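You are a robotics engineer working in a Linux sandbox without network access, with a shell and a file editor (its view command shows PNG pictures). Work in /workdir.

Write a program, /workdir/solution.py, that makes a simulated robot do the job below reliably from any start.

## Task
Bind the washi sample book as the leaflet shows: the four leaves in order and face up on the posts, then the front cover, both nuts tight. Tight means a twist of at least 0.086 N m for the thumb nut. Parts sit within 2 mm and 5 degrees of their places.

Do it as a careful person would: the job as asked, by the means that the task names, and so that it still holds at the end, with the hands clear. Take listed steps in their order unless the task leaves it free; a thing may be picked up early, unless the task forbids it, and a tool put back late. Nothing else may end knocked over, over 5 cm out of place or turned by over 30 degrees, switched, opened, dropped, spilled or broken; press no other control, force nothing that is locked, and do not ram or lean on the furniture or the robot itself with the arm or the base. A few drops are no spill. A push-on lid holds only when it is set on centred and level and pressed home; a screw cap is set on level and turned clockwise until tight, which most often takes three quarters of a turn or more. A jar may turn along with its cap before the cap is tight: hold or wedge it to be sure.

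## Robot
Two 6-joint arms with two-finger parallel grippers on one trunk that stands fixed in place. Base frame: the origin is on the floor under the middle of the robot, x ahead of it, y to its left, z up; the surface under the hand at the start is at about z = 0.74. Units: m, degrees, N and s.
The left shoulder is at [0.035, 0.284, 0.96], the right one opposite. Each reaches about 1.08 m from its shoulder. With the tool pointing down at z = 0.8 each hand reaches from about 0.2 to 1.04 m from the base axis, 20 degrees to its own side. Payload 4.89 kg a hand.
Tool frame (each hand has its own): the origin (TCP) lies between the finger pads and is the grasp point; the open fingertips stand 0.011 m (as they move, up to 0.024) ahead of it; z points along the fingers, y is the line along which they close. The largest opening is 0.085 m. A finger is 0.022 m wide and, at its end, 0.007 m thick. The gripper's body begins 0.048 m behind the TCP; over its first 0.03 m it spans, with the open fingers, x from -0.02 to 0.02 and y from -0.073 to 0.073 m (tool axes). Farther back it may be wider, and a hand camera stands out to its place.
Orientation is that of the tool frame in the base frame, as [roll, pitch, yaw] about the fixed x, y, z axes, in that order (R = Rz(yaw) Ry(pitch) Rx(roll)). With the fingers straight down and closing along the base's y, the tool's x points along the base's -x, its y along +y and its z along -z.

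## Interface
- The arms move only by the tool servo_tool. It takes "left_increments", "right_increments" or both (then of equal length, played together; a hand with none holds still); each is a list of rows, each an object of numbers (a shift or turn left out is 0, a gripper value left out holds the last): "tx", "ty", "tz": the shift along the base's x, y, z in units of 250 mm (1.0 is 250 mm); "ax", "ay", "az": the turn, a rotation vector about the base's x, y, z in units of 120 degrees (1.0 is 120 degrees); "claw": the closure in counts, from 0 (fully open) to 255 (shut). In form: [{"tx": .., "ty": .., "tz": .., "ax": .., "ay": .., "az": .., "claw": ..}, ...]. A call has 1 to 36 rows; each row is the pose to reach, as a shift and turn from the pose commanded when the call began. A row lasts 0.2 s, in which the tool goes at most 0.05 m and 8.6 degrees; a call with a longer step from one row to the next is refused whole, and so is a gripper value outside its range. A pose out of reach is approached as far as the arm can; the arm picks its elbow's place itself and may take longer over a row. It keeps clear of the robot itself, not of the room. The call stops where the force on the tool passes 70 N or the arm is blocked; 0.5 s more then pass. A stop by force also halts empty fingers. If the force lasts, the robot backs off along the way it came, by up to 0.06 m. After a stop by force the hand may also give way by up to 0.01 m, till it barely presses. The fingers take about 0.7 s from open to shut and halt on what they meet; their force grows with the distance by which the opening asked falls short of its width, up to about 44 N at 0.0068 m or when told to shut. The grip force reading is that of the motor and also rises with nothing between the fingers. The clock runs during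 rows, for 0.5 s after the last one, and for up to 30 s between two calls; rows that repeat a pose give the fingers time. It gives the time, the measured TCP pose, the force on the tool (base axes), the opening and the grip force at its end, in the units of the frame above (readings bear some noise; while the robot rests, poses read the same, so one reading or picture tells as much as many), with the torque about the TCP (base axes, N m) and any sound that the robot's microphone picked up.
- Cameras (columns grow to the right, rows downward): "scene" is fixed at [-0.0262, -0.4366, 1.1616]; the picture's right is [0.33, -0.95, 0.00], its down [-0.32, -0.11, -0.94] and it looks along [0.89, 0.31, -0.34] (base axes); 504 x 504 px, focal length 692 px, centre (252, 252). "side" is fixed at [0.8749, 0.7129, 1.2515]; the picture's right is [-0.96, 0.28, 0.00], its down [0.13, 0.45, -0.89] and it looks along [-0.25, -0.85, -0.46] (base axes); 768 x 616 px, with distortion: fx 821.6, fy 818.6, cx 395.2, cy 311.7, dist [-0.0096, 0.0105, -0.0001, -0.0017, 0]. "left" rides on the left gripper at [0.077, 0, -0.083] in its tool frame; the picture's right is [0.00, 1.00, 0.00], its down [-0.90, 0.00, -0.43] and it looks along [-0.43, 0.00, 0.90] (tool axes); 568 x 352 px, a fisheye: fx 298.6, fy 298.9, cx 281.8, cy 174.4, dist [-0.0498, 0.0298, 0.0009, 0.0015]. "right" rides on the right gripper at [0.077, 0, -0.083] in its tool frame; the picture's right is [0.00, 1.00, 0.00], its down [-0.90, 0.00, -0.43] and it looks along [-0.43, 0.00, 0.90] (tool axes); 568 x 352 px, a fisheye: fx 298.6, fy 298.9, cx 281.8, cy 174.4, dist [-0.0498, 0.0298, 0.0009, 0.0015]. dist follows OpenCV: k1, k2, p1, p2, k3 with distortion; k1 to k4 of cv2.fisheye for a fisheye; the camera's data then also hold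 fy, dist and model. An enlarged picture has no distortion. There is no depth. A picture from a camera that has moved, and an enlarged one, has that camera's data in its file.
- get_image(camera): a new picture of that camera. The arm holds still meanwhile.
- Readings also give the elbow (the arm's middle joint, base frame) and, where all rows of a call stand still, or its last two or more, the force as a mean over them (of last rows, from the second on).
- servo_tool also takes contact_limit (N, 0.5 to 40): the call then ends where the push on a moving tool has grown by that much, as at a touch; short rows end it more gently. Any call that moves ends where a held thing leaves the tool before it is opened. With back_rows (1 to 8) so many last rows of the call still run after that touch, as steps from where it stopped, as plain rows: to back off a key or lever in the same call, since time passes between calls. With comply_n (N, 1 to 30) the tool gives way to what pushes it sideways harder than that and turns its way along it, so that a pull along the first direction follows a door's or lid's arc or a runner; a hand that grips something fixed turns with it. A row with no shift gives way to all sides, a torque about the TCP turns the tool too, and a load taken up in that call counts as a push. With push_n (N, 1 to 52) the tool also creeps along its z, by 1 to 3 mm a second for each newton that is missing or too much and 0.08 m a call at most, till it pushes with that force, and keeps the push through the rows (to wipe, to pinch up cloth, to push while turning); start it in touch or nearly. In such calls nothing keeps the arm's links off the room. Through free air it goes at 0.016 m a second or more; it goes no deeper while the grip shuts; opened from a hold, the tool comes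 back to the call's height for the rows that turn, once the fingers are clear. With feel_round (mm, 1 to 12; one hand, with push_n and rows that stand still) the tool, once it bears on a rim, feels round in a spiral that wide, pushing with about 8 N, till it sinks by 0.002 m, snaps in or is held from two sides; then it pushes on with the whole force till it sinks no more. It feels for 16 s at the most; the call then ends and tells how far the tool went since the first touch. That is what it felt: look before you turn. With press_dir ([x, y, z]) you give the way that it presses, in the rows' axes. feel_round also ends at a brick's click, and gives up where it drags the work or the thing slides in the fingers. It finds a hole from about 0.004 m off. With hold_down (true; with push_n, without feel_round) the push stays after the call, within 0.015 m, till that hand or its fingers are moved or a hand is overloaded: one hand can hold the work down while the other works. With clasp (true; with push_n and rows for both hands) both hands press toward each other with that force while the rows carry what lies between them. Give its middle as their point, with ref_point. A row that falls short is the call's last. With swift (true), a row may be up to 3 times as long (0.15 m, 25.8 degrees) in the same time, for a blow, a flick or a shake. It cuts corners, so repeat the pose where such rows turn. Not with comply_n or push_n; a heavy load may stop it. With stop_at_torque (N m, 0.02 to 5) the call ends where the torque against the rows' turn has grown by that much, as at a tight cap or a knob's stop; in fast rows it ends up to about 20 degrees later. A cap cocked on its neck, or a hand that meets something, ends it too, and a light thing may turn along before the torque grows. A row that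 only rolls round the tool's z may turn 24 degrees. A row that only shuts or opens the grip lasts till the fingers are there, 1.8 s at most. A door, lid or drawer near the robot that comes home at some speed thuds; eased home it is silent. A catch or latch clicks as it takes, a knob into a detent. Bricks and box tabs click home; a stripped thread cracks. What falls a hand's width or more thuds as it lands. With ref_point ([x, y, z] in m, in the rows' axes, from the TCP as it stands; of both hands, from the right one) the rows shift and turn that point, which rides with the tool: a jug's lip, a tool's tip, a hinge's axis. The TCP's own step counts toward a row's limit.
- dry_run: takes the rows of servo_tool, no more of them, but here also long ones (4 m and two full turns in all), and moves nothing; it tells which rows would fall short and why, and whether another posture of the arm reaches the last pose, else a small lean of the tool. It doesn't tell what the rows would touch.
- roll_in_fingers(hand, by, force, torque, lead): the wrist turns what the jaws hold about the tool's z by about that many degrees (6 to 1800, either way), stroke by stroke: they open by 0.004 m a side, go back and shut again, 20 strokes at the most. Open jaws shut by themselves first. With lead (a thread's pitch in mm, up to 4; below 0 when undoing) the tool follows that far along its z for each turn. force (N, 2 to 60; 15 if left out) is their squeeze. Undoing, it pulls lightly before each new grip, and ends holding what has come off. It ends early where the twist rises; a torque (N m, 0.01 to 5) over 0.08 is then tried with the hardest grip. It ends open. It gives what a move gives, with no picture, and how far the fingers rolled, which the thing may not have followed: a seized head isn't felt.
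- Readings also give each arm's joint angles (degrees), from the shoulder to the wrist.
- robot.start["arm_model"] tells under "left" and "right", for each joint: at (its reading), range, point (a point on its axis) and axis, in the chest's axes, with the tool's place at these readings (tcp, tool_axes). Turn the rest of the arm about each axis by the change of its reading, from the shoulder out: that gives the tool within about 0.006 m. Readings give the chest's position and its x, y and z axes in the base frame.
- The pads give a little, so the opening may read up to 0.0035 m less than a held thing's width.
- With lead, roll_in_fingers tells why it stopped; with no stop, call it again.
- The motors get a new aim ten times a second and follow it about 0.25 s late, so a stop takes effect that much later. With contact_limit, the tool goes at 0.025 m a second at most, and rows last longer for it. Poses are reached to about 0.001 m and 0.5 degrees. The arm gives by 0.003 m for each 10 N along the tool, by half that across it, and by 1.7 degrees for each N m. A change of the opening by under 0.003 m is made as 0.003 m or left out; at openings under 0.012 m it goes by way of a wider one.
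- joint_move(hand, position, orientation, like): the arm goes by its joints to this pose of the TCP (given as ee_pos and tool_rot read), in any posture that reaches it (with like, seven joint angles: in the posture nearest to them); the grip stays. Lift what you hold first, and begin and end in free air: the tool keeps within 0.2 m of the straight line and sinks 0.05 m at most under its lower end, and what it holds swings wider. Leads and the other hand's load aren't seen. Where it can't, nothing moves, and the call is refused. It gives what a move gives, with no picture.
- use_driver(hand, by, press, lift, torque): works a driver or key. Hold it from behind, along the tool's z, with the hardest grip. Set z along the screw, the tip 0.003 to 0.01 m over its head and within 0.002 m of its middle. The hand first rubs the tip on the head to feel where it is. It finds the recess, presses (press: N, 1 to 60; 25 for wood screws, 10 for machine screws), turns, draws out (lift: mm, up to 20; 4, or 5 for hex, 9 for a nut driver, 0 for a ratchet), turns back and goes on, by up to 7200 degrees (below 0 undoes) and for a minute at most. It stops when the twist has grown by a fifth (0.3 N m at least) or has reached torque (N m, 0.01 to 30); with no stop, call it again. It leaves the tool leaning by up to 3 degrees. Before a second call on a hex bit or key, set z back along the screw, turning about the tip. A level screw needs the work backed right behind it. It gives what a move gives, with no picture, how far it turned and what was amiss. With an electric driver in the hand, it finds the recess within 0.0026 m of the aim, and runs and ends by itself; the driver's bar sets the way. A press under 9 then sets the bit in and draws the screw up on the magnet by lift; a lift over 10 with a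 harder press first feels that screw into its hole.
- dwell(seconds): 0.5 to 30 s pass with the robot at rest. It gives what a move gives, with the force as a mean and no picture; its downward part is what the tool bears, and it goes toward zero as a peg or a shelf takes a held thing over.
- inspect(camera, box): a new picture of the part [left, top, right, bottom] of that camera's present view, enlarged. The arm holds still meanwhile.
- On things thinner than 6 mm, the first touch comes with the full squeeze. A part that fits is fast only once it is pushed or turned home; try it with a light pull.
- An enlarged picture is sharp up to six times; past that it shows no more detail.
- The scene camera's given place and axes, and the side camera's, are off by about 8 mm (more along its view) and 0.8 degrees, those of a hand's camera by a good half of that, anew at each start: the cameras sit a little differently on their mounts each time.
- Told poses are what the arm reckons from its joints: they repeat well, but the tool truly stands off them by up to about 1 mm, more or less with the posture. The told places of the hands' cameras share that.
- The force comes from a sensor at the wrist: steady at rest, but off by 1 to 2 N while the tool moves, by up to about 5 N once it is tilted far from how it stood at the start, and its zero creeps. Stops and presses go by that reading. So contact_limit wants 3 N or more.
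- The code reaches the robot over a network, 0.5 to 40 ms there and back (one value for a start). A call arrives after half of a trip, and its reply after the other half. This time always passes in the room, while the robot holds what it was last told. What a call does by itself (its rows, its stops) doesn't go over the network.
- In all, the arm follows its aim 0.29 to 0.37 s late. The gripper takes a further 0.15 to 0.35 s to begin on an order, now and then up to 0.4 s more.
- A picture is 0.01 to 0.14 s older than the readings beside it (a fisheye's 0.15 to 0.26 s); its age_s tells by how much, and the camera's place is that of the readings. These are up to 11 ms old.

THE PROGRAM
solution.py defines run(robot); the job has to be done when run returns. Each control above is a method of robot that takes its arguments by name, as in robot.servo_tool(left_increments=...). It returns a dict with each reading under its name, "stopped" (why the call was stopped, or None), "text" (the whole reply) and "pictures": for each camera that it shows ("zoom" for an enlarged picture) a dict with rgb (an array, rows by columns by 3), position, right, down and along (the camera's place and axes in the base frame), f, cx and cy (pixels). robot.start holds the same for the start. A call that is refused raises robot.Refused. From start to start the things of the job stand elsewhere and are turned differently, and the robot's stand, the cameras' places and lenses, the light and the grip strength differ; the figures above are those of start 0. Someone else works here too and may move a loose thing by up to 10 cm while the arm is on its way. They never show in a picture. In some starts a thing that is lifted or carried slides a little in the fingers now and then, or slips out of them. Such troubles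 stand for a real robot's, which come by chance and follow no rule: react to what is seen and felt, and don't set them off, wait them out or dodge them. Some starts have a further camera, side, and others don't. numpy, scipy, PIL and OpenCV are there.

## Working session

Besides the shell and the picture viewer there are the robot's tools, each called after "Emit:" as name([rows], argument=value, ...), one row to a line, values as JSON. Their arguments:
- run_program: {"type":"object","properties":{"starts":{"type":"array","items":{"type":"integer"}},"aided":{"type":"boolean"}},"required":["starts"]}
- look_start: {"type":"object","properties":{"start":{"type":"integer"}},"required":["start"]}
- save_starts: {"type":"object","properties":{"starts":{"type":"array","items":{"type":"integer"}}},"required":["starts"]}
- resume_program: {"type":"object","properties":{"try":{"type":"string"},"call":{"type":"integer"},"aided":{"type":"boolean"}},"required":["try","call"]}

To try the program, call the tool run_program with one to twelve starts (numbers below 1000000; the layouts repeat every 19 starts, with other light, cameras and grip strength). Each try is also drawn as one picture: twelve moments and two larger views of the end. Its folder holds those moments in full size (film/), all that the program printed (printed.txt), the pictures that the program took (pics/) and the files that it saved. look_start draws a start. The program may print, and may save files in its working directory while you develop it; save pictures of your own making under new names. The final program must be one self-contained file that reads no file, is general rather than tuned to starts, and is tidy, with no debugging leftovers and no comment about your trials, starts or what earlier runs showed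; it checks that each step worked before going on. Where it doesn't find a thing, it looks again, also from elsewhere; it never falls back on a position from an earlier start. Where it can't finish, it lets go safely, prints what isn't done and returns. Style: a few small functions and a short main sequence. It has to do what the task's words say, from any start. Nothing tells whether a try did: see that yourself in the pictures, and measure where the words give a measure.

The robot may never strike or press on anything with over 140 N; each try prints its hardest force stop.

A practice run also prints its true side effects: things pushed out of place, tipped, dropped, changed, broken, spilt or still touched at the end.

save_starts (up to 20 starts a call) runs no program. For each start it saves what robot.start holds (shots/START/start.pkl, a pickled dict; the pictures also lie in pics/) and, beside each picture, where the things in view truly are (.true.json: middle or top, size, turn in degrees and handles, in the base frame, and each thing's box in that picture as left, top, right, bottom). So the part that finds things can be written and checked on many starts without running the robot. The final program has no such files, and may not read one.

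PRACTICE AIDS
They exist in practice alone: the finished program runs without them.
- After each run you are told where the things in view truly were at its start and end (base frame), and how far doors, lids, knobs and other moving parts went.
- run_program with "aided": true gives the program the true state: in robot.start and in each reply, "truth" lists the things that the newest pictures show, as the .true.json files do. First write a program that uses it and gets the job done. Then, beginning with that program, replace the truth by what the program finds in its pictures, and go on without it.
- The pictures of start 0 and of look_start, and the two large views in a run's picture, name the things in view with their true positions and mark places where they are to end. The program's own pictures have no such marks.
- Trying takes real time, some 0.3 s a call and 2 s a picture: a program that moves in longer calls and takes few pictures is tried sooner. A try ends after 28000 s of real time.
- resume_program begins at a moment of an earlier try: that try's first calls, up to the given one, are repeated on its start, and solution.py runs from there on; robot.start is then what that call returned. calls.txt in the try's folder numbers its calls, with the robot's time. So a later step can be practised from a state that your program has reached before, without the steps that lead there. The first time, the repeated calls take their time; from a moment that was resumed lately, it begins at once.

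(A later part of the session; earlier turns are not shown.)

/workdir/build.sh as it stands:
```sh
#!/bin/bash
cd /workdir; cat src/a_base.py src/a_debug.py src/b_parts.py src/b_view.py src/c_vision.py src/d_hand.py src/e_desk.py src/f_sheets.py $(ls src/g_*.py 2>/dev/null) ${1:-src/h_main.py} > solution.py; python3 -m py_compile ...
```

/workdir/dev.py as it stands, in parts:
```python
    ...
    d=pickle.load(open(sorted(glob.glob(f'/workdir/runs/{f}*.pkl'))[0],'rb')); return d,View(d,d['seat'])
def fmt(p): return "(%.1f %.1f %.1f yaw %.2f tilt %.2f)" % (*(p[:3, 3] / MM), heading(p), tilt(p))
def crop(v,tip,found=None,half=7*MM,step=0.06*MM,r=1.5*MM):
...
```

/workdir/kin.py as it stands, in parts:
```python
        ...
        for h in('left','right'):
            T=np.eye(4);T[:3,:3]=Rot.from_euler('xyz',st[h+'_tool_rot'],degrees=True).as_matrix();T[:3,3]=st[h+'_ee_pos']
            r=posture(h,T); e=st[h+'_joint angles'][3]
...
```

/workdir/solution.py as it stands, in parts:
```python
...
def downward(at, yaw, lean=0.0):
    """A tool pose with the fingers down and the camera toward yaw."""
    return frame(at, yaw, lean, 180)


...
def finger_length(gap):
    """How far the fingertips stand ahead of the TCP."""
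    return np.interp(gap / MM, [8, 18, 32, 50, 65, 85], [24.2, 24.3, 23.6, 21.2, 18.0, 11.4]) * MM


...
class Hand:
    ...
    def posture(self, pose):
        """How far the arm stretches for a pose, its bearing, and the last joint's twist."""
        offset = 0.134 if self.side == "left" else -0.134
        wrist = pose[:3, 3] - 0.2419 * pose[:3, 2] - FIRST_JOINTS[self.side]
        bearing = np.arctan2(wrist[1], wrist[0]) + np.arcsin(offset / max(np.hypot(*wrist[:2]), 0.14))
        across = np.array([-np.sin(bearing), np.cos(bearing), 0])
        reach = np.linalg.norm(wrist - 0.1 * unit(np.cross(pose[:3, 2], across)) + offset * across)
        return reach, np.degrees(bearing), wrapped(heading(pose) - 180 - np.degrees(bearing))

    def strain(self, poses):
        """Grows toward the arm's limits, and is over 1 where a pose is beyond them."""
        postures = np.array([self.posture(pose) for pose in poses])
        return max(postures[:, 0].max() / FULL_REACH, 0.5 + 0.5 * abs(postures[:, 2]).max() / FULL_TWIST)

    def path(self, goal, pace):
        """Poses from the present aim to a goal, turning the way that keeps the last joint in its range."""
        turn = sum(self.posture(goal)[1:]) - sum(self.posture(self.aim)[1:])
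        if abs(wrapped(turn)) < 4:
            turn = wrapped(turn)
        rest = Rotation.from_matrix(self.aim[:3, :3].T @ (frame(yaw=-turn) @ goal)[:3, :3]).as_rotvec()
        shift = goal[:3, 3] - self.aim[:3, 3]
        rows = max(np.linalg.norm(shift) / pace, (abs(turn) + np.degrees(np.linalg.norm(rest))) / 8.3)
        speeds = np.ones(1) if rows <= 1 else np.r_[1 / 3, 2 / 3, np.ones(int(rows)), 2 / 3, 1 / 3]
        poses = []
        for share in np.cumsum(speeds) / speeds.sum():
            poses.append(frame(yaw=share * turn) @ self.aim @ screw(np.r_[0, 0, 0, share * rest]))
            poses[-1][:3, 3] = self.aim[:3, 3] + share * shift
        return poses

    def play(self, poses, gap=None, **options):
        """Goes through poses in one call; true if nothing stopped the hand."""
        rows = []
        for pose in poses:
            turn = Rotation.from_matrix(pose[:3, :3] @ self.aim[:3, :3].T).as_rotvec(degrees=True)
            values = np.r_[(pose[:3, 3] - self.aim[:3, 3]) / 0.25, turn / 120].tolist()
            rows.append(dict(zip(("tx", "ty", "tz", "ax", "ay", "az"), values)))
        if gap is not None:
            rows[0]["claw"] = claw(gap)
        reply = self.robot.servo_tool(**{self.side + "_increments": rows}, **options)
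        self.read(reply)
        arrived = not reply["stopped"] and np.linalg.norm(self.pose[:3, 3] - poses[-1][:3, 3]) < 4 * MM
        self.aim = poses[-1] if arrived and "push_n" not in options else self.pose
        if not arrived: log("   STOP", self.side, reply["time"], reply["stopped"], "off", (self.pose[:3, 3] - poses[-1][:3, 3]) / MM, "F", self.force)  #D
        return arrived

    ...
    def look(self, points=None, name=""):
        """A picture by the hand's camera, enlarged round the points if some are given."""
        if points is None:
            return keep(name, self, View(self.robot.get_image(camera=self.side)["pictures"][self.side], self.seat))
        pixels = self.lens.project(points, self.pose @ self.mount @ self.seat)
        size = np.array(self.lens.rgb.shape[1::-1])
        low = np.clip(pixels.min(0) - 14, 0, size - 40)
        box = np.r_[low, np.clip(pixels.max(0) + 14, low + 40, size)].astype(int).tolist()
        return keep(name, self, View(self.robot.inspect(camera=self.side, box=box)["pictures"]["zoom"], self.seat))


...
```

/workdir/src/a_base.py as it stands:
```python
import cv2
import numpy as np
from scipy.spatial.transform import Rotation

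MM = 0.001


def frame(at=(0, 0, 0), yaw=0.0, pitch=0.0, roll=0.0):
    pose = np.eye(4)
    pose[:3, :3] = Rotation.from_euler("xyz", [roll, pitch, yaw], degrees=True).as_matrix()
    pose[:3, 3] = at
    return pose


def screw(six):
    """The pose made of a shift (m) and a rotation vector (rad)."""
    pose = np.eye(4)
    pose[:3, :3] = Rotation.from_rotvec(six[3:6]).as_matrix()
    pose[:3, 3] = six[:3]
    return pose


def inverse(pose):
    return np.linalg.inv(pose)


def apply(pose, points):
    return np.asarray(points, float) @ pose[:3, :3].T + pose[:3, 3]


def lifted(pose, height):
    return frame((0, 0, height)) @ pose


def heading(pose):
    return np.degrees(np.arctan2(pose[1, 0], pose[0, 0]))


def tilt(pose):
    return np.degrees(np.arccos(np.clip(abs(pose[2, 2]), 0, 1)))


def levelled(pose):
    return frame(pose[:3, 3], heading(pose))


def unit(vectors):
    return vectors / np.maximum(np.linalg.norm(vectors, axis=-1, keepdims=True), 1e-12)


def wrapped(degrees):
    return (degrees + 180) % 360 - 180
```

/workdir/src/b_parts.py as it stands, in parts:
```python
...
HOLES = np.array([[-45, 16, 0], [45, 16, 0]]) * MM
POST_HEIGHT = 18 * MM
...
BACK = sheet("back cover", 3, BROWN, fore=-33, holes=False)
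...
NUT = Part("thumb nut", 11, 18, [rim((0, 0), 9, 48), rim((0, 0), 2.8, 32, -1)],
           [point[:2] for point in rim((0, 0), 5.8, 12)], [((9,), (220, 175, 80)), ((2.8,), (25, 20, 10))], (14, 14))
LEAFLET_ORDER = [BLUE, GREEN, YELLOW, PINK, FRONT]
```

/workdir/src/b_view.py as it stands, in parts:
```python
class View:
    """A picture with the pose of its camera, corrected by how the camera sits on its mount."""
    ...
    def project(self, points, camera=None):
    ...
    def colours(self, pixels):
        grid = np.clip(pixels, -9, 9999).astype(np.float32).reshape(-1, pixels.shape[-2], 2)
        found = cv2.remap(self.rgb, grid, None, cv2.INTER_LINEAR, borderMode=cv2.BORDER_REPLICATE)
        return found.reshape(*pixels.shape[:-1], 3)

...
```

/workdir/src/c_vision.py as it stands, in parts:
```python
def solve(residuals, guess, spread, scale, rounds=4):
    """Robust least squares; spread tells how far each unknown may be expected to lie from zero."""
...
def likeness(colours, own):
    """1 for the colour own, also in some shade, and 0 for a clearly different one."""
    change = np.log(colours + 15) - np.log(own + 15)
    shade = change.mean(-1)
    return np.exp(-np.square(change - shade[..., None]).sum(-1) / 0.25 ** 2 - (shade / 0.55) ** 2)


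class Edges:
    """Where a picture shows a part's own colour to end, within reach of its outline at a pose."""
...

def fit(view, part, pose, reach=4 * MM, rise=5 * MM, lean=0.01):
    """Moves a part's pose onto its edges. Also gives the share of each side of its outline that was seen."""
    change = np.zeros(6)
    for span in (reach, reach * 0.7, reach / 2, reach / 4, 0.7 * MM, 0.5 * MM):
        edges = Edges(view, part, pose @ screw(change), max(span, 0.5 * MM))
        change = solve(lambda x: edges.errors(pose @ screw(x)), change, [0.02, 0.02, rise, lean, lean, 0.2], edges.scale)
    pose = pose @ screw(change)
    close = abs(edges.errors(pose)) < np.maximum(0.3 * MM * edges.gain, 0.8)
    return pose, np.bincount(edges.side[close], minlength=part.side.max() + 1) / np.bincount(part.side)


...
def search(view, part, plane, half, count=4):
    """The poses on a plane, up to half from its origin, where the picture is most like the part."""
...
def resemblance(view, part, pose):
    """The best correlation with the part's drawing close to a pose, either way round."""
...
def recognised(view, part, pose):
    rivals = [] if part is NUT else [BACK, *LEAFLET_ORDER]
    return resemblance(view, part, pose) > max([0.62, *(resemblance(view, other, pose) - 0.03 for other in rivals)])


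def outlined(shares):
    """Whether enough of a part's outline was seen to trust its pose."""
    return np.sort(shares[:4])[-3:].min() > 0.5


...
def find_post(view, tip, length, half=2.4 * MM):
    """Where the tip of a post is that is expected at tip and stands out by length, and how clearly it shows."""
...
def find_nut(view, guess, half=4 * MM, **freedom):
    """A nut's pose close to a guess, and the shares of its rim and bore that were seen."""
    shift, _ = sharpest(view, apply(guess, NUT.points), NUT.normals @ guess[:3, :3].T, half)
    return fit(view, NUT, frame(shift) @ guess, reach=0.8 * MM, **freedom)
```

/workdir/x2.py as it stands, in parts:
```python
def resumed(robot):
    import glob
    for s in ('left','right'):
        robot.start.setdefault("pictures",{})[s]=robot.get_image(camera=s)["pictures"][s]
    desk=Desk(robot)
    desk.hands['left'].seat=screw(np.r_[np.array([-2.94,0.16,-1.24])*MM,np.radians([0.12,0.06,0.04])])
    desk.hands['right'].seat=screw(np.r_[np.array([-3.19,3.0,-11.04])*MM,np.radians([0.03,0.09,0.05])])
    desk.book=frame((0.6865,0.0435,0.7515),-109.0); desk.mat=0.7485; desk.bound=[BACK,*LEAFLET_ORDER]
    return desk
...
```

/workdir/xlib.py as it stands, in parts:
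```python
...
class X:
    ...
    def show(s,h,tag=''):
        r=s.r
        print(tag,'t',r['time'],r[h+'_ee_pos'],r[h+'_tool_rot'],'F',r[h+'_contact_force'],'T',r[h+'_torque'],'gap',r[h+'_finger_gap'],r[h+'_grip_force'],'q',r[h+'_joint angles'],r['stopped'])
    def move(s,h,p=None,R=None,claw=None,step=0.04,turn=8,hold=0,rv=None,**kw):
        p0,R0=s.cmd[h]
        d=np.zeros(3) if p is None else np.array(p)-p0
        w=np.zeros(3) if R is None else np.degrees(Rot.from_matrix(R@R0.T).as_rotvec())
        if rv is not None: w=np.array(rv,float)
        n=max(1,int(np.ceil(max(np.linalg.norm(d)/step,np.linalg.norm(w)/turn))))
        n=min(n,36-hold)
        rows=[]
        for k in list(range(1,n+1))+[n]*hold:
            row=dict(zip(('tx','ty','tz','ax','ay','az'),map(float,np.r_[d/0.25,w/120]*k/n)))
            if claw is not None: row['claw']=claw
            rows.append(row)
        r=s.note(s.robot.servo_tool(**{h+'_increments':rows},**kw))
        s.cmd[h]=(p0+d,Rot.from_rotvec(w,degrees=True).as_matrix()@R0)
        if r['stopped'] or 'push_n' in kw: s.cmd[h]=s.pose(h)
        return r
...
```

```bash
cd /workdir && cat > src/d_hand.py <<'E'


# ---------------------------------------------------------------- the hands

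PARKS = {"left": (0.42, 0.40, 1.02), "right": (0.38, -0.40, 1.02)}
FIRST_JOINTS = {"left": (0.06, 0.42, 0.96), "right": (0.06, -0.42, 0.96)}
FULL_REACH, FULL_TWIST = 0.808, 168
MAT_GUESS = 0.748
CARRY = 35 * MM
WIDE, PLAY, SQUEEZE = 85 * MM, 12 * MM, 3.5 * MM


def downward(at, yaw):
    """A tool pose with the fingers down and the camera toward yaw."""
    return frame(at, yaw, 0, 180)


def finger_length(gap):
    """How far the fingertips stand ahead of the TCP."""
    return np.interp(gap / MM, [8, 18, 32, 50, 65, 85], [24.2, 24.3, 23.6, 21.2, 18.0, 11.4]) * MM


def fingertips(gap):
    return np.array([[x * 11 * MM, y * gap / 2, finger_length(gap)] for x in (-1, 1) for y in (-1, 1)])


class Hand:
    """An arm with its gripper and camera. pose is where the tool is, aim where it was sent."""

    def __init__(self, robot, side):
        self.robot, self.side = robot, side
        self.read(robot.start)
        self.aim, self.asked = self.pose, WIDE
        self.lens = View(robot.start["pictures"][side])
        self.mount, self.seat = inverse(self.pose) @ self.lens.told, np.eye(4)
        self.mat = MAT_GUESS
        self.held = self.origin = None

    def read(self, reply):
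        roll, pitch, yaw = reply[self.side + "_tool_rot"]
        self.pose = frame(reply[self.side + "_ee_pos"], yaw, pitch, roll)
        self.gap = reply[self.side + "_finger_gap"]
        self.reply = reply  #D

    def level(self, pose, height):
        """A pose laid level at a height over the mat, as this arm reckons it."""
        return frame((*pose[:2, 3], self.mat + height), heading(pose))

    def posture(self, pose):
        """How far the arm stretches for a pose, its bearing, and the last joint's twist."""
        offset = 0.134 if self.side == "left" else -0.134
        wrist = pose[:3, 3] - 0.2419 * pose[:3, 2] - FIRST_JOINTS[self.side]
        bearing = np.arctan2(wrist[1], wrist[0]) + np.arcsin(offset / max(np.hypot(*wrist[:2]), 0.14))
        across = np.array([-np.sin(bearing), np.cos(bearing), 0])
        reach = np.linalg.norm(wrist - 0.1 * unit(np.cross(pose[:3, 2], across)) + offset * across)
        return reach, np.degrees(bearing), wrapped(heading(pose) - 180 - np.degrees(bearing))

    def twisted(self, at, twist):
        """The downward pose at a point that gives the last joint this twist."""
        return downward(at, self.posture(downward(at, 0))[1] + 180 + twist)

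    def strain(self, poses):
        """Grows toward the arm's limits, and is over 1 where a pose is beyond them."""
        postures = np.array([self.posture(pose) for pose in poses])
        return max(postures[:, 0].max() / FULL_REACH, 0.5 + 0.5 * abs(postures[:, 2]).max() / FULL_TWIST)

    def path(self, goal, pace):
        """Poses from the present aim to a goal, turning the way that keeps the last joint in its range."""
        turn = sum(self.posture(goal)[1:]) - sum(self.posture(self.aim)[1:])
        if abs(wrapped(turn)) < 4:
            turn = wrapped(turn)
        rest = Rotation.from_matrix(self.aim[:3, :3].T @ (frame(yaw=-turn) @ goal)[:3, :3]).as_rotvec()
        shift = goal[:3, 3] - self.aim[:3, 3]
        rows = max(np.linalg.norm(shift) / pace, (abs(turn) + np.degrees(np.linalg.norm(rest))) / 8.3)
        speeds = np.ones(1) if rows <= 1 else np.r_[1 / 3, 2 / 3, np.ones(int(rows)), 2 / 3, 1 / 3]
        poses = []
        for share in np.cumsum(speeds) / speeds.sum():
            poses.append(frame(yaw=share * turn) @ self.aim @ screw(np.r_[0, 0, 0, share * rest]))
            poses[-1][:3, 3] = self.aim[:3, 3] + share * shift
        return poses

    def play(self, poses, gap=None, **options):
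        """Goes through poses in one call; true if nothing stopped the hand."""
        rows = []
        for pose in poses:
            turn = Rotation.from_matrix(pose[:3, :3] @ self.aim[:3, :3].T).as_rotvec(degrees=True)
            values = np.r_[(pose[:3, 3] - self.aim[:3, 3]) / 0.25, turn / 120].tolist()
            rows.append(dict(zip(("tx", "ty", "tz", "ax", "ay", "az"), values)))
        if gap is not None:
            self.asked = gap
            rows[0]["claw"] = int(np.clip((85.2 - gap / MM) / 0.3345, 0, 255))
        reply = self.robot.servo_tool(**{self.side + "_increments": rows}, **options)
        self.read(reply)
        self.stop = reply["stopped"] or ""
        arrived = not self.stop and not any("out of reach" in key for key in reply)
        self.aim = poses[-1] if arrived else self.pose
        if not arrived: log("   STOP", self.side, reply["time"], self.stop[:110] or "SHORT", "off", (self.pose[:3, 3] - poses[-1][:3, 3]) / MM, sense(self))  #D
        return arrived

    def move(self, goal, gap=None, pace=45 * MM, rest=0, **options):
        poses = self.path(goal, pace) + [goal] * rest
        return all(self.play(poses[k:k + 36], gap, **options) for k in range(0, len(poses), 36))

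    def roll(self, degrees, step, lead=0.0, **options):
        """Turns clockwise about the tool's own axis, advancing by lead for each turn."""
        angles = np.linspace(0, degrees, int(abs(degrees) / step) + 2)[1:]
        return self.play([self.aim @ frame((0, 0, lead * angle / 360), angle) for angle in angles], **options)

    def rise(self, height, pace=45 * MM):
        """Goes straight up till the TCP is at least that high."""
        if self.aim[2, 3] < height:
            self.move(lifted(self.aim, height - self.aim[2, 3]), pace=pace)

    def lower(self, depth, pace=2 * MM):
        """Goes straight down; true if it met nothing on the way."""
        start = self.aim
        free = self.move(lifted(start, -depth), pace=pace, rest=1, contact_limit=3)
        if not free:
            self.aim = lifted(start, self.pose[2, 3] - start[2, 3])
        return free

    def set_gap(self, gap):
        self.play([self.aim] * 4, gap)

    def holding(self):
        return self.gap > self.asked + 1.5 * MM

    def take(self, part, place):
        """Closes on a part that lies between the fingers and lifts it; true if it came along."""
        self.set_gap(part.width - SQUEEZE)
        self.origin, self.held = place, inverse(self.pose) @ place
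        log("gripped", part.name, sense(self))  #D
        self.rise(self.aim[2, 3] + self.mat + CARRY + part.thickness - place[2, 3], 10 * MM)
        return self.holding()

    def carry(self, goal):
        """Brings the held part to rest at a pose; true if it is still in the fingers."""
        if self.holding():
            self.move(goal @ inverse(self.held), pace=30 * MM, rest=2)
        return self.holding()

    def aim_load(self, goal):
        """Brings the held part to a pose and takes out the error with which the arm arrives."""
        self.carry(goal)
        for _ in range(3):
            error = (goal - self.pose @ self.held)[:3, 3]
            log("   aim", error / MM, "yaw %.2f" % wrapped(heading(goal) - heading(self.pose @ self.held)))  #D
            if np.linalg.norm(error[:2]) < 0.5 * MM:
                break
            self.move(frame(error * [1, 1, 0]) @ self.aim, rest=1)

    def let_go(self):
        self.set_gap(min(self.gap + PLAY, WIDE))

    def put_back(self):
        """Sets down what the hand still holds where it was picked up, and goes clear."""
        if self.holding():
            self.rise(self.aim[2, 3] + self.mat + CARRY + 10 * MM - (self.aim @ self.held)[2, 3], 10 * MM)
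            self.carry(self.level(self.origin, CARRY + 10 * MM))
            self.lower((self.pose @ self.held)[2, 3] - self.origin[2, 3])
            self.let_go()
        self.rise(self.mat + 0.08)

    def park(self):
        if np.linalg.norm(self.aim[:3, 3] - PARKS[self.side]) > 0.02:
            self.rise(self.mat + 0.11)
            self.move(downward(PARKS[self.side], 180))

    def look(self, points=None):
        """A picture by the hand's camera, enlarged round the points if some are given."""
        if points is None:
            picture = self.robot.get_image(camera=self.side)["pictures"][self.side]
        else:
            pixels = self.lens.project(points, self.pose @ self.mount @ self.seat)
            size = np.array(self.lens.rgb.shape[1::-1])
            low = np.clip(pixels.min(0) - 14, 0, size - 40)
            box = np.r_[low, np.clip(pixels.max(0) + 14, low + 40, size)].astype(int).tolist()
            picture = self.robot.inspect(camera=self.side, box=box)["pictures"]["zoom"]
        keep(self, picture)  #D
        return View(picture, self.seat)
E
cat > src/a_debug.py <<'E'
import pickle, sys  #D
np.set_printoptions(precision=2, suppress=True, linewidth=200)  #D
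COUNT = [0]  #D
def log(*a):  #D
    with open("log.txt", "a") as f: print(*a, file=f)  #D
def keep(hand, picture):  #D
    COUNT[0] += 1  #D
    name = sys._getframe(2).f_code.co_name  #D
    pickle.dump(dict(picture, seat=hand.seat, tool=hand.pose, side=hand.side, gap=hand.gap, mat=hand.mat, held=hand.held), open("p%03d_%s.pkl" % (COUNT[0], name), "wb"))  #D
    log("  pic", COUNT[0], name, hand.side, hand.reply["time"], "land", (hand.pose - hand.aim)[:3, 3] / MM)  #D
def fmt(p): return "None" if p is None else "(%.1f %.1f %.1f yaw %.2f tilt %.2f)" % (*(p[:3, 3] / MM), heading(p), tilt(p))  #D
def sense(h): return "F %s T %s gap %.4f grip %s" % (h.reply[h.side + "_contact_force"], h.reply[h.side + "_torque"], h.gap, h.reply[h.side + "_grip_force"])  #D
E
cat > src/e_desk.py <<'E'


# ---------------------------------------------------------------- finding things

SURVEYS = [("left", (0.70, 0.12, 1.02), 135), ("right", (0.52, -0.08, 1.02), 135),
           ("left", (0.62, 0.02, 1.04), 200), ("right", (0.46, -0.20, 1.04), 180),
           ("left", (0.72, 0.20, 1.00), 100), ("right", (0.50, 0.00, 1.02), 240)]
ATTEMPTS = 6


class Unfinished(Exception):
    pass


class Desk:
    """The hands, and what is known of the things before them. book is the back cover's pose."""

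    def __init__(self, robot):
        self.hands = {side: Hand(robot, side) for side in ("left", "right")}
        self.views, self.surveys = [], 0
        self.book, self.bound = None, [BACK]

    def height(self):
        """How high the top of the stack is over the mat."""
        return sum(part.thickness for part in self.bound)

    def travel(self, hand, goal, gap=WIDE):
        """Brings an empty hand to rest at a pose over the work, with the other one out of its way."""
        self.hands["left" if hand.side == "right" else "right"].park()
        hand.rise(min(goal[2, 3], hand.mat + 0.06))
        hand.move(goal, gap, rest=2)

    def survey(self):
        side, at, yaw = SURVEYS[self.surveys % len(SURVEYS)]
        self.surveys += 1
        hand = self.hands[side]
        self.travel(hand, downward(at, yaw))
        self.views.insert(0, (hand, hand.look()))

    def sightings(self, part):
        """Rough poses of a part: from the wide pictures at hand, then from new ones taken elsewhere."""
        for hand, view in self.views[:2]:
            yield from spot(hand, view, part)
        for _ in SURVEYS:
            self.survey()
            yield from spot(*self.views[0], part)


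def spot(hand, view, part):
    """The places where a wide picture shows a part."""
    middle = view.pose[:2, 3] + 0.15 * unit(view.pose[:2, 2])
    poses = search(view.from_seat(hand.seat), part, frame((*middle, hand.mat + (3 if part is BACK else 11) * MM)), 0.42)
    log("spot", part.name, [(fmt(p), round(float(resemblance(view, part, p)), 2), bool(recognised(view, part, p))) for p in poses])  #D
    return [pose for pose in poses if recognised(view, part, pose)][:3 if part is NUT else 1]


def post_contrast(view, part, pose):
    """How much the place of each post stands out from a sheet's plain colour."""
    shafts = HOLES[:, None] + np.outer(np.arange(2, 8), [0, 0, MM])
    plain = np.median(view.colours(view.project(apply(pose, part.plain))), axis=0)
    return np.mean(1 - likeness(view.colours(view.project(apply(pose, shafts))), plain), axis=1)


def measure(view, part, guess, heights):
    """A sheet's exact pose near a guess, with its top at about one of the heights, or None."""
    poses = [pose for height in heights for pose in search(view, part, frame((*guess[:2, 3], height)), 25 * MM, 1)]
    for pose in sorted(poses, key=lambda pose: -resemblance(view, part, pose)):
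        pose, shares = fit(view, part, pose)
        log("  measure", part.name, fmt(pose), shares, "like %.2f" % resemblance(view, part, pose), recognised(view, part, pose))  #D
        if outlined(shares) and recognised(view, part, pose):
            ways = [pose, pose @ frame((0, -8 * MM, 0), 180)] if part is BACK else [pose]
            log("  posts", [post_contrast(view, part, way) for way in ways])  #D
            return max(ways, key=lambda way: post_contrast(view, part, way).sum())
    return None


def see_book(desk, hand, view, guess):
    """Takes the book's pose from its top sheet and the tips of its posts; false if it is not near the guess."""
    top = measure(view, desk.bound[-1], guess, [hand.mat + desk.height()])
    if top is None or abs(top[2, 3] - hand.mat - desk.height()) > 3 * MM:
        return False
    length = BACK.thickness + POST_HEIGHT - desk.height()
    tips = apply(levelled(top), HOLES + [0, 0, length])
    for tip in tips:
        found, margin = find_post(view, tip, length)
        log("  post", (found - tip) / MM, "margin %.2f" % margin)  #D
        if margin > 1.5 and np.linalg.norm(found - tip) < 1.5 * MM:
            tip[:] = found
    spine = frame(tips.mean(0), np.degrees(np.arctan2(*(tips[1] - tips[0])[1::-1])))
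    log("  book", fmt(desk.book), "->", fmt(spine @ frame(-HOLES.mean(0) - [0, 0, POST_HEIGHT])))  #D
    desk.book = spine @ frame(-HOLES.mean(0) - [0, 0, POST_HEIGHT])
    return True


def book_viewpoint(hand, book):
    """A tool pose from which the camera sees the whole book, clear of the fingers."""
    above = hand.level(book, 64 * MM)
    poses = [above @ downward((0, 0, 0), yaw) @ frame((-45 * MM, 0, 0)) for yaw in (-90, 90)]
    return min(poses, key=lambda pose: hand.strain([pose]))


def check_book(desk, guess):
    """Looks at the book with an empty hand; true if it is near the guess."""
    hand = min(desk.hands.values(), key=lambda hand: hand.strain([book_viewpoint(hand, guess)]))
    desk.travel(hand, book_viewpoint(hand, guess))
    return see_book(desk, hand, hand.look(apply(hand.level(guess, desk.height()), 1.3 * BACK.points)), guess)


def recover(desk):
    """After a mishap: empties the hands, forgets the old wide pictures and finds the book again."""
    log("RECOVER")  #D
    for hand in desk.hands.values():
        hand.put_back()
    desk.views = []
    return check_book(desk, desk.book) or any(check_book(desk, guess) for guess in desk.sightings(desk.bound[-1]))


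def calibrate(desk, hand, guess):
    """Finds how the camera sits on a hand, and how high the mat is, by looking at the back cover from three sides
    and touching it. Gives the cover's pose, or None."""
    seen, back = [], hand.level(guess, BACK.thickness)
    for twist in (-80, 0, 80):
        above = hand.twisted(apply(hand.level(back, 0), (0, -4 * MM, 63 * MM)), twist)
        desk.travel(hand, above)
        view = hand.look(apply(back, 1.2 * BACK.points))
        back = measure(view, BACK, back, [back[2, 3]])
        if back is None:
            return None
        seen.append(Edges(view, BACK, back, 0.5 * MM))
        if twist == 0:
            hand.set_gap(NUT.width)
            if hand.lower(60 * MM, 3 * MM):
                return None
            height = hand.pose[2, 3] - finger_length(NUT.width)
    start = frame((*back[:2, 3], height), heading(back))

    def errors(x):
        return np.concatenate([edges.errors(start @ screw(x[6:]), edges.view.told @ screw(x[:6])) for edges in seen])

    x = np.zeros(12)
    for scale in (20, 5, 1, 0.5):
        x = solve(errors, x, [0.01] * 3 + [0.003] * 3 + [0.03, 0.03, 1e-7, 1e-5, 1e-5, 0.2], scale)
    log("calib", hand.side, x[:3] / MM, np.degrees(x[3:6]), fmt(start @ screw(x[6:])), np.percentile(abs(errors(x)), [50, 80, 95]))  #D
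    if np.percentile(abs(errors(x)), 80) > 1.5:
        return None
    hand.seat, hand.mat = screw(x[:6]), height - BACK.thickness
    return start @ screw(x[6:])


def prepare(desk):
    for hand in desk.hands.values():
        desk.survey()
        backs = (calibrate(desk, hand, guess) for guess in desk.sightings(BACK))
        desk.book = next((back for back in backs if back is not None), None)
        if desk.book is None:
            raise Unfinished("the back cover was not found, so nothing is bound")
E
cat > src/f_sheets.py <<'E'


# ---------------------------------------------------------------- putting sheets on the posts

BITE = 5 * MM


def sheet_grip(part, flip, lean):
    """The tool's pose in a sheet's frame: across its width, clear of its tab, with the fingertips just below it."""
    along = -np.sign(part.tab) * 13 * MM if part.tab and abs(part.tab) < 30 else 0
    tool = frame(pitch=lean) @ downward((0, 0, 0), flip)
    tips = apply(tool, fingertips(part.width))
    return frame((along - tips[:, 0].mean(), 0, -BITE - tips[:, 2].min())) @ tool


def beside(desk, hand, grip):
    """Where to hold a sheet so that the camera shows it and the book together."""
    return hand.level(desk.book, CARRY + 2 * MM) @ frame((-20 * MM * np.sign(grip[0, 0]), -75 * MM, 0))


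def plan_grip(desk, part, place):
    """The hand and the grip that serve best both where a sheet lies and over the book."""
    def cost(choice):
        hand, flip, lean = choice
        grip = sheet_grip(part, flip, lean)
        stations = [hand.level(place, 0), hand.level(place, 60 * MM), desk.book, beside(desk, hand, grip)]
        strain = hand.strain([pose @ grip for pose in stations])
        return 1000 * max(strain - 1, 0) + strain + abs(lean) / 20

    hand, flip, lean = min(((hand, flip, lean) for hand in desk.hands.values() for flip in (0, 180)
                            for lean in range(-30, 31, 3)), key=cost)
    log("plan", part.name, hand.side, flip, lean, cost((hand, flip, lean)))  #D
    return hand, sheet_grip(part, flip, lean)


def find_sheet(desk, part):
    """Brings a hand over a sheet; gives the hand, its grip and the sheet's pose."""
    for guess in desk.sightings(part):
        hand, grip = plan_grip(desk, part, guess)
        desk.travel(hand, hand.level(guess, 57 * MM) @ grip)
        place = measure(hand.look(apply(guess, 1.15 * part.points)), part, guess, hand.mat + np.array([16, 9, 2]) * MM)
        if place is not None:
            return hand, grip, levelled(place) if tilt(place) < 1.5 else place
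    raise Unfinished(f"the {part.name} was not found")


def pick_sheet(desk, hand, part, grip, place):
    """Takes a sheet by its long edges, with the fingertips clear of what it lies on."""
    on_book = np.linalg.norm(place[:2, 3] - desk.book[:2, 3]) < 0.05
    floor = hand.mat + (desk.height() if on_book else 0) + 0.3 * MM
    tool = lifted(place @ grip, max(floor - apply(place @ grip, fingertips(part.width))[:, 2].min(), 0))
    hand.move(lifted(tool, 15 * MM), part.width + PLAY, rest=2)
    hand.lower(15 * MM, 5 * MM)
    return hand.take(part, place)


def thread_sheet(desk, hand, part):
    """Lowers the held sheet over the posts and lets it go there; false if that did not work."""
    for _ in range(4):
        if not hand.carry(beside(desk, hand, inverse(hand.held))):
            return False
        sheet = hand.pose @ hand.held
        view = hand.look(np.r_[apply(sheet, part.points), apply(hand.level(desk.book, desk.height()), BACK.points)])
        sheet = measure(view, part, sheet, [sheet[2, 3]])
        if sheet is None or not see_book(desk, hand, view, desk.book):
            return False
        log("held", fmt(hand.held), "->", fmt(inverse(hand.pose) @ sheet))  #D
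        hand.held = inverse(hand.pose) @ sheet
        hand.carry(lifted(desk.book, POST_HEIGHT + part.thickness + 10 * MM))
        hand.aim_load(lifted(desk.book, POST_HEIGHT + part.thickness + 2.5 * MM))
        hand.lower(apply(hand.pose, fingertips(part.width))[:, 2].min() - hand.mat - desk.height() - 1 * MM)
        below_tips = desk.book[2, 3] + POST_HEIGHT - (hand.pose @ hand.held)[2, 3] + part.thickness
        log("lowered", "%.1f" % (below_tips / MM), sense(hand))  #D
        if hand.holding() and below_tips > 2.5 * MM:
            hand.let_go()
            return True
        hand.rise(hand.aim[2, 3] + 12 * MM, 5 * MM)
    return False


def lies_on_stack(desk, hand, part, pose):
    if pose is None:
        return False
    error = inverse(hand.level(desk.book, desk.height() + part.thickness)) @ pose
    log("on stack?", fmt(error))  #D
    return np.linalg.norm(error[:2, 3]) < 5 * MM and abs(error[2, 3]) < 2 * MM and tilt(error) < 2 and abs(heading(error)) < 5


def see_bound(desk, hand, part):
    """Backs off from a sheet that was let go, and looks whether it has dropped into its place."""
    hand.move(lifted(hand.aim, 35 * MM), pace=15 * MM, rest=2)
    expected = hand.level(desk.book, desk.height() + part.thickness)
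    view = hand.look(apply(expected, 1.1 * part.points))
    return lies_on_stack(desk, hand, part, measure(view, part, expected, [expected[2, 3]]))


def bind(desk, part):
    for _ in range(ATTEMPTS):
        hand, grip, place = find_sheet(desk, part)
        if lies_on_stack(desk, hand, part, place) or (pick_sheet(desk, hand, part, grip, place)
                                                      and thread_sheet(desk, hand, part) and see_bound(desk, hand, part)):
            desk.bound.append(part)
            return
        recover(desk)
    raise Unfinished(f"the {part.name} could not be put on the posts")
E
cat > src/g_nuts.py <<'E'


# ---------------------------------------------------------------- screwing on the nuts

NUT_BITE = 6.5 * MM
PITCH = 0.8 * MM
TIGHT = 0.125


def post_tip(desk, hole):
    return apply(desk.book, hole + [0, 0, POST_HEIGHT])


def over_nut(nut):
    """Where the TCP is when the fingers hold a nut by its upper part."""
    return nut[:3, 3] + [0, 0, finger_length(NUT.width) - NUT_BITE]


def see_nut(view, guess):
    """A nut's pose close to a guess, or None."""
    nut, shares = find_nut(view, guess, lean=0.05)
    log("  nut", fmt(guess), "->", fmt(nut), shares)  #D
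    return nut if shares.min() > 0.6 else None


def look_at_nut(hand, guess):
    return see_nut(hand.look(apply(guess, 1.3 * NUT.points)), guess)


def pick_nut(desk, hole, twist):
    """Takes a loose nut; gives the hand that holds it, or None."""
    for guess in desk.sightings(NUT):
        if min(np.linalg.norm(guess[:2, 3] - post_tip(desk, other)[:2]) for other in HOLES) < 20 * MM:
            continue
        hand = min(desk.hands.values(), key=lambda hand: hand.strain(
            [hand.twisted(at, 0) for at in (guess[:3, 3], post_tip(desk, hole))] + [book_viewpoint(hand, desk.book)]))
        guess = hand.level(guess, NUT.thickness)
        desk.travel(hand, hand.twisted(over_nut(guess) + [0, 0, 35 * MM], twist), 50 * MM)
        view = hand.look(apply(guess, 3 * NUT.points))
        nut = next((see_nut(view, pose) for pose in search(view, NUT, guess, 20 * MM, 1)), None)
        if nut is None:
            continue
        nut = levelled(nut)
        hand.move(hand.twisted(over_nut(nut) + [0, 0, 15 * MM], twist), NUT.width + PLAY, rest=1)
        hand.lower(15 * MM, 5 * MM)
        return hand if hand.take(NUT, frame(nut[:3, 3], heading(hand.aim))) else None
    raise Unfinished("a nut was not found")


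def set_nut(desk, hand, hole):
    """Sets the held nut on a post and lets it go; gives its pose there, or None."""
    viewpoint = book_viewpoint(hand, desk.book)
    if not hand.carry(viewpoint @ hand.held):
        return None
    if not see_book(desk, hand, hand.look(apply(hand.level(desk.book, desk.height()), 1.3 * BACK.points)), desk.book):
        return None
    tip, length = post_tip(desk, hole), BACK.thickness + POST_HEIGHT - desk.height()
    for _ in range(4):
        if not hand.carry(frame(tip, heading(viewpoint)) @ frame((-16 * MM, 0, NUT.thickness + 6 * MM))):
            return None
        view = hand.look(np.r_[apply(hand.pose @ hand.held, NUT.points), tip + NUT.points])
        nut, (found, margin) = see_nut(view, hand.pose @ hand.held), find_post(view, tip, length)
        log("  post", (found - tip) / MM, "margin %.2f" % margin)  #D
        if nut is None or margin < 1.4:
            return None
        tip = found
        hand.held = inverse(hand.pose) @ nut @ frame(yaw=heading(viewpoint) - heading(nut))
        log("held", fmt(hand.held))  #D
        hand.aim_load(frame(tip + [0, 0, NUT.thickness + 2.5 * MM], heading(viewpoint)))
        hand.lower(8 * MM, 1.5 * MM)
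        nut = hand.pose @ hand.held
        sunk = tip[2] + NUT.thickness - nut[2, 3]
        log("set", "sunk %.2f" % (sunk / MM), (nut[:2, 3] - tip[:2]) / MM, sense(hand))  #D
        if hand.holding() and sunk > 1.2 * MM:
            hand.let_go()
            return nut
        hand.rise(hand.aim[2, 3] + 6 * MM)
    return None


def stroke(hand, nut, gap, press, degrees, step, torque):
    """Turns a nut once by the wrist. The press keeps the book from turning along. True if the torque was reached."""
    hand.move(downward(over_nut(nut), heading(hand.aim)), rest=1)
    hand.set_gap(gap)
    hand.play([lifted(hand.aim, -press)] * 2)
    log("  pressed", fmt(hand.pose), sense(hand))  #D
    start = heading(hand.pose)  #D
    hand.roll(degrees, step, PITCH, stop_at_torque=torque)
    reached = "torque" in hand.stop
    log("  turned %.0f" % ((start - heading(hand.pose)) % 360), reached, fmt(hand.pose), sense(hand))  #D
    hand.play([hand.pose] * 4, NUT.width + PLAY)
    return reached


def screw_down(desk, hand, nut):
    """Runs a nut down its post and tightens it; true once it is seen to be seated and has twice borne the torque."""
    seat = hand.mat + desk.height() + NUT.thickness
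    seated, proofs, misses = False, 0, 0
    for _ in range(24):
        hand.move(downward(over_nut(nut), heading(hand.aim)))
        hand.roll(hand.posture(hand.aim)[2] - 155, 23)
        hand.move(hand.aim, rest=1)
        nut = look_at_nut(hand, levelled(nut))
        if nut is None or tilt(nut) > 12:
            return False
        log("nut over seat %.2f" % ((nut[2, 3] - seat) / MM), "seated", seated, "proofs", proofs)  #D
        if nut[2, 3] > seat + 1.5 * MM:
            seated, proofs = False, 0
        if proofs == 2:
            return True
        if not seated:
            seated = stroke(hand, nut, NUT.width - SQUEEZE, 4.5 * MM, 305, 8.5, 0.06)
        elif stroke(hand, nut, 0, 7 * MM, 45, 3, TIGHT if misses < 4 else 0.85 * TIGHT):
            proofs += 1
        else:
            misses += 1
    return False


def fasten(desk, hole):
    for attempt in range(ATTEMPTS):
        hand = pick_nut(desk, hole, (0, 70, -70)[attempt % 3])
        nut = set_nut(desk, hand, hole) if hand else None
        if nut is not None and screw_down(desk, hand, nut):
            desk.views = []
            return
        recover(desk)
    raise Unfinished("a nut could not be screwed tight")
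E
cat > src/h_main.py <<'E'


def run(robot):
    desk = Desk(robot)
    try:
        prepare(desk)
        for part in LEAFLET_ORDER:
            bind(desk, part)
        for hole in HOLES:
            fasten(desk, hole)
        print("The book is bound and both nuts are tight.")
    except (Unfinished, robot.Refused) as trouble:
        print("Not finished:", trouble)
    for hand in desk.hands.values():
        hand.put_back()
        hand.park()
E
python3 - <<'E'
import re
p='src/e_desk.py'; s=open(p).read()
s=s.replace('''        self.views.insert(0, (hand, hand.look()))''','''        self.views.insert(0, (hand, hand.look().picture))''')
s=s.replace('''        for hand, view in self.views[:2]:
            yield from spot(hand, view, part)''','''        for hand, picture in self.views[:2]:
            yield from spot(hand, picture, part)''')
s=s.replace('''def spot(hand, view, part):
    """The places where a wide picture shows a part."""
''','''def spot(hand, picture, part):
    """The places where a wide picture shows a part."""
    view = View(picture, hand.seat)
''').replace('view.from_seat(hand.seat)','view')
open(p,'w').write(s)
p='src/c_vision.py'; s=open(p).read()
s=s.replace('rise=5 * MM, lean=0.01','rise=5 * MM, lean=0.03')
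open(p,'w').write(s)
E
./build.sh
```

```text
923 solution.py
```

Emit:
run_program(starts=[1])

```text
start 1: the program ran to its end; ended at 1066 s after 503 calls; force stops 0; side effects: none; picture: runs/015_start1/film.png
truly, at the start (base frame, m): back cover middle [0.682, 0.044, 0.758], turned -109.0 degrees; blue sample leaf middle [0.857, 0.178, 0.763], turned -133.0 degrees; green sample leaf middle [0.612, -0.186, 0.763], turned -138.0 degrees; yellow sample leaf middle [0.92, 0.114, 0.763], turned -137.0 degrees; pink sample leaf middle [0.793, 0.241, 0.763], turned -132.0 degrees; front cover middle [0.552, -0.125, 0.763], turned -133.0 degrees; thumb nut middle [0.502, -0.029, 0.753], turned -131.0 degrees; thumb nut middle [0.459, -0.086, 0.753], turned -31.0 degrees; sample book leaflet middle [0.832, -0.239, 0.873], turned -135.0 degrees; short leaf rest middle [0.583, -0.157, 0.755], turned -135.0 degrees; long leaf rest middle [0.86, 0.175, 0.755], turned -135.0 degrees; black work mat middle [0.679, 0.051, 0.744], turned -135.0 degrees
truly, at the end (base frame, m): back cover middle [0.677, 0.02, 0.758], turned -115.0 degrees; blue sample leaf middle [0.677, 0.019, 0.752], turned -115.0 degrees; green sample leaf middle [0.676, 0.019, 0.754], turned -115.0 degrees; yellow sample leaf middle [0.676, 0.02, 0.756], turned -115.0 degrees; pink sample leaf middle [0.676, 0.019, 0.758], turned -115.0 degrees; front cover middle [0.68, 0.018, 0.76], turned -115.0 degrees; thumb nut middle [0.676, -0.029, 0.767], turned -117.0 degrees; thumb nut middle [0.715, 0.052, 0.767], turned -79.0 degrees; short leaf rest middle [0.584, -0.158, 0.755], turned -135.0 degrees
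The book is bound and both nuts are tight.
```

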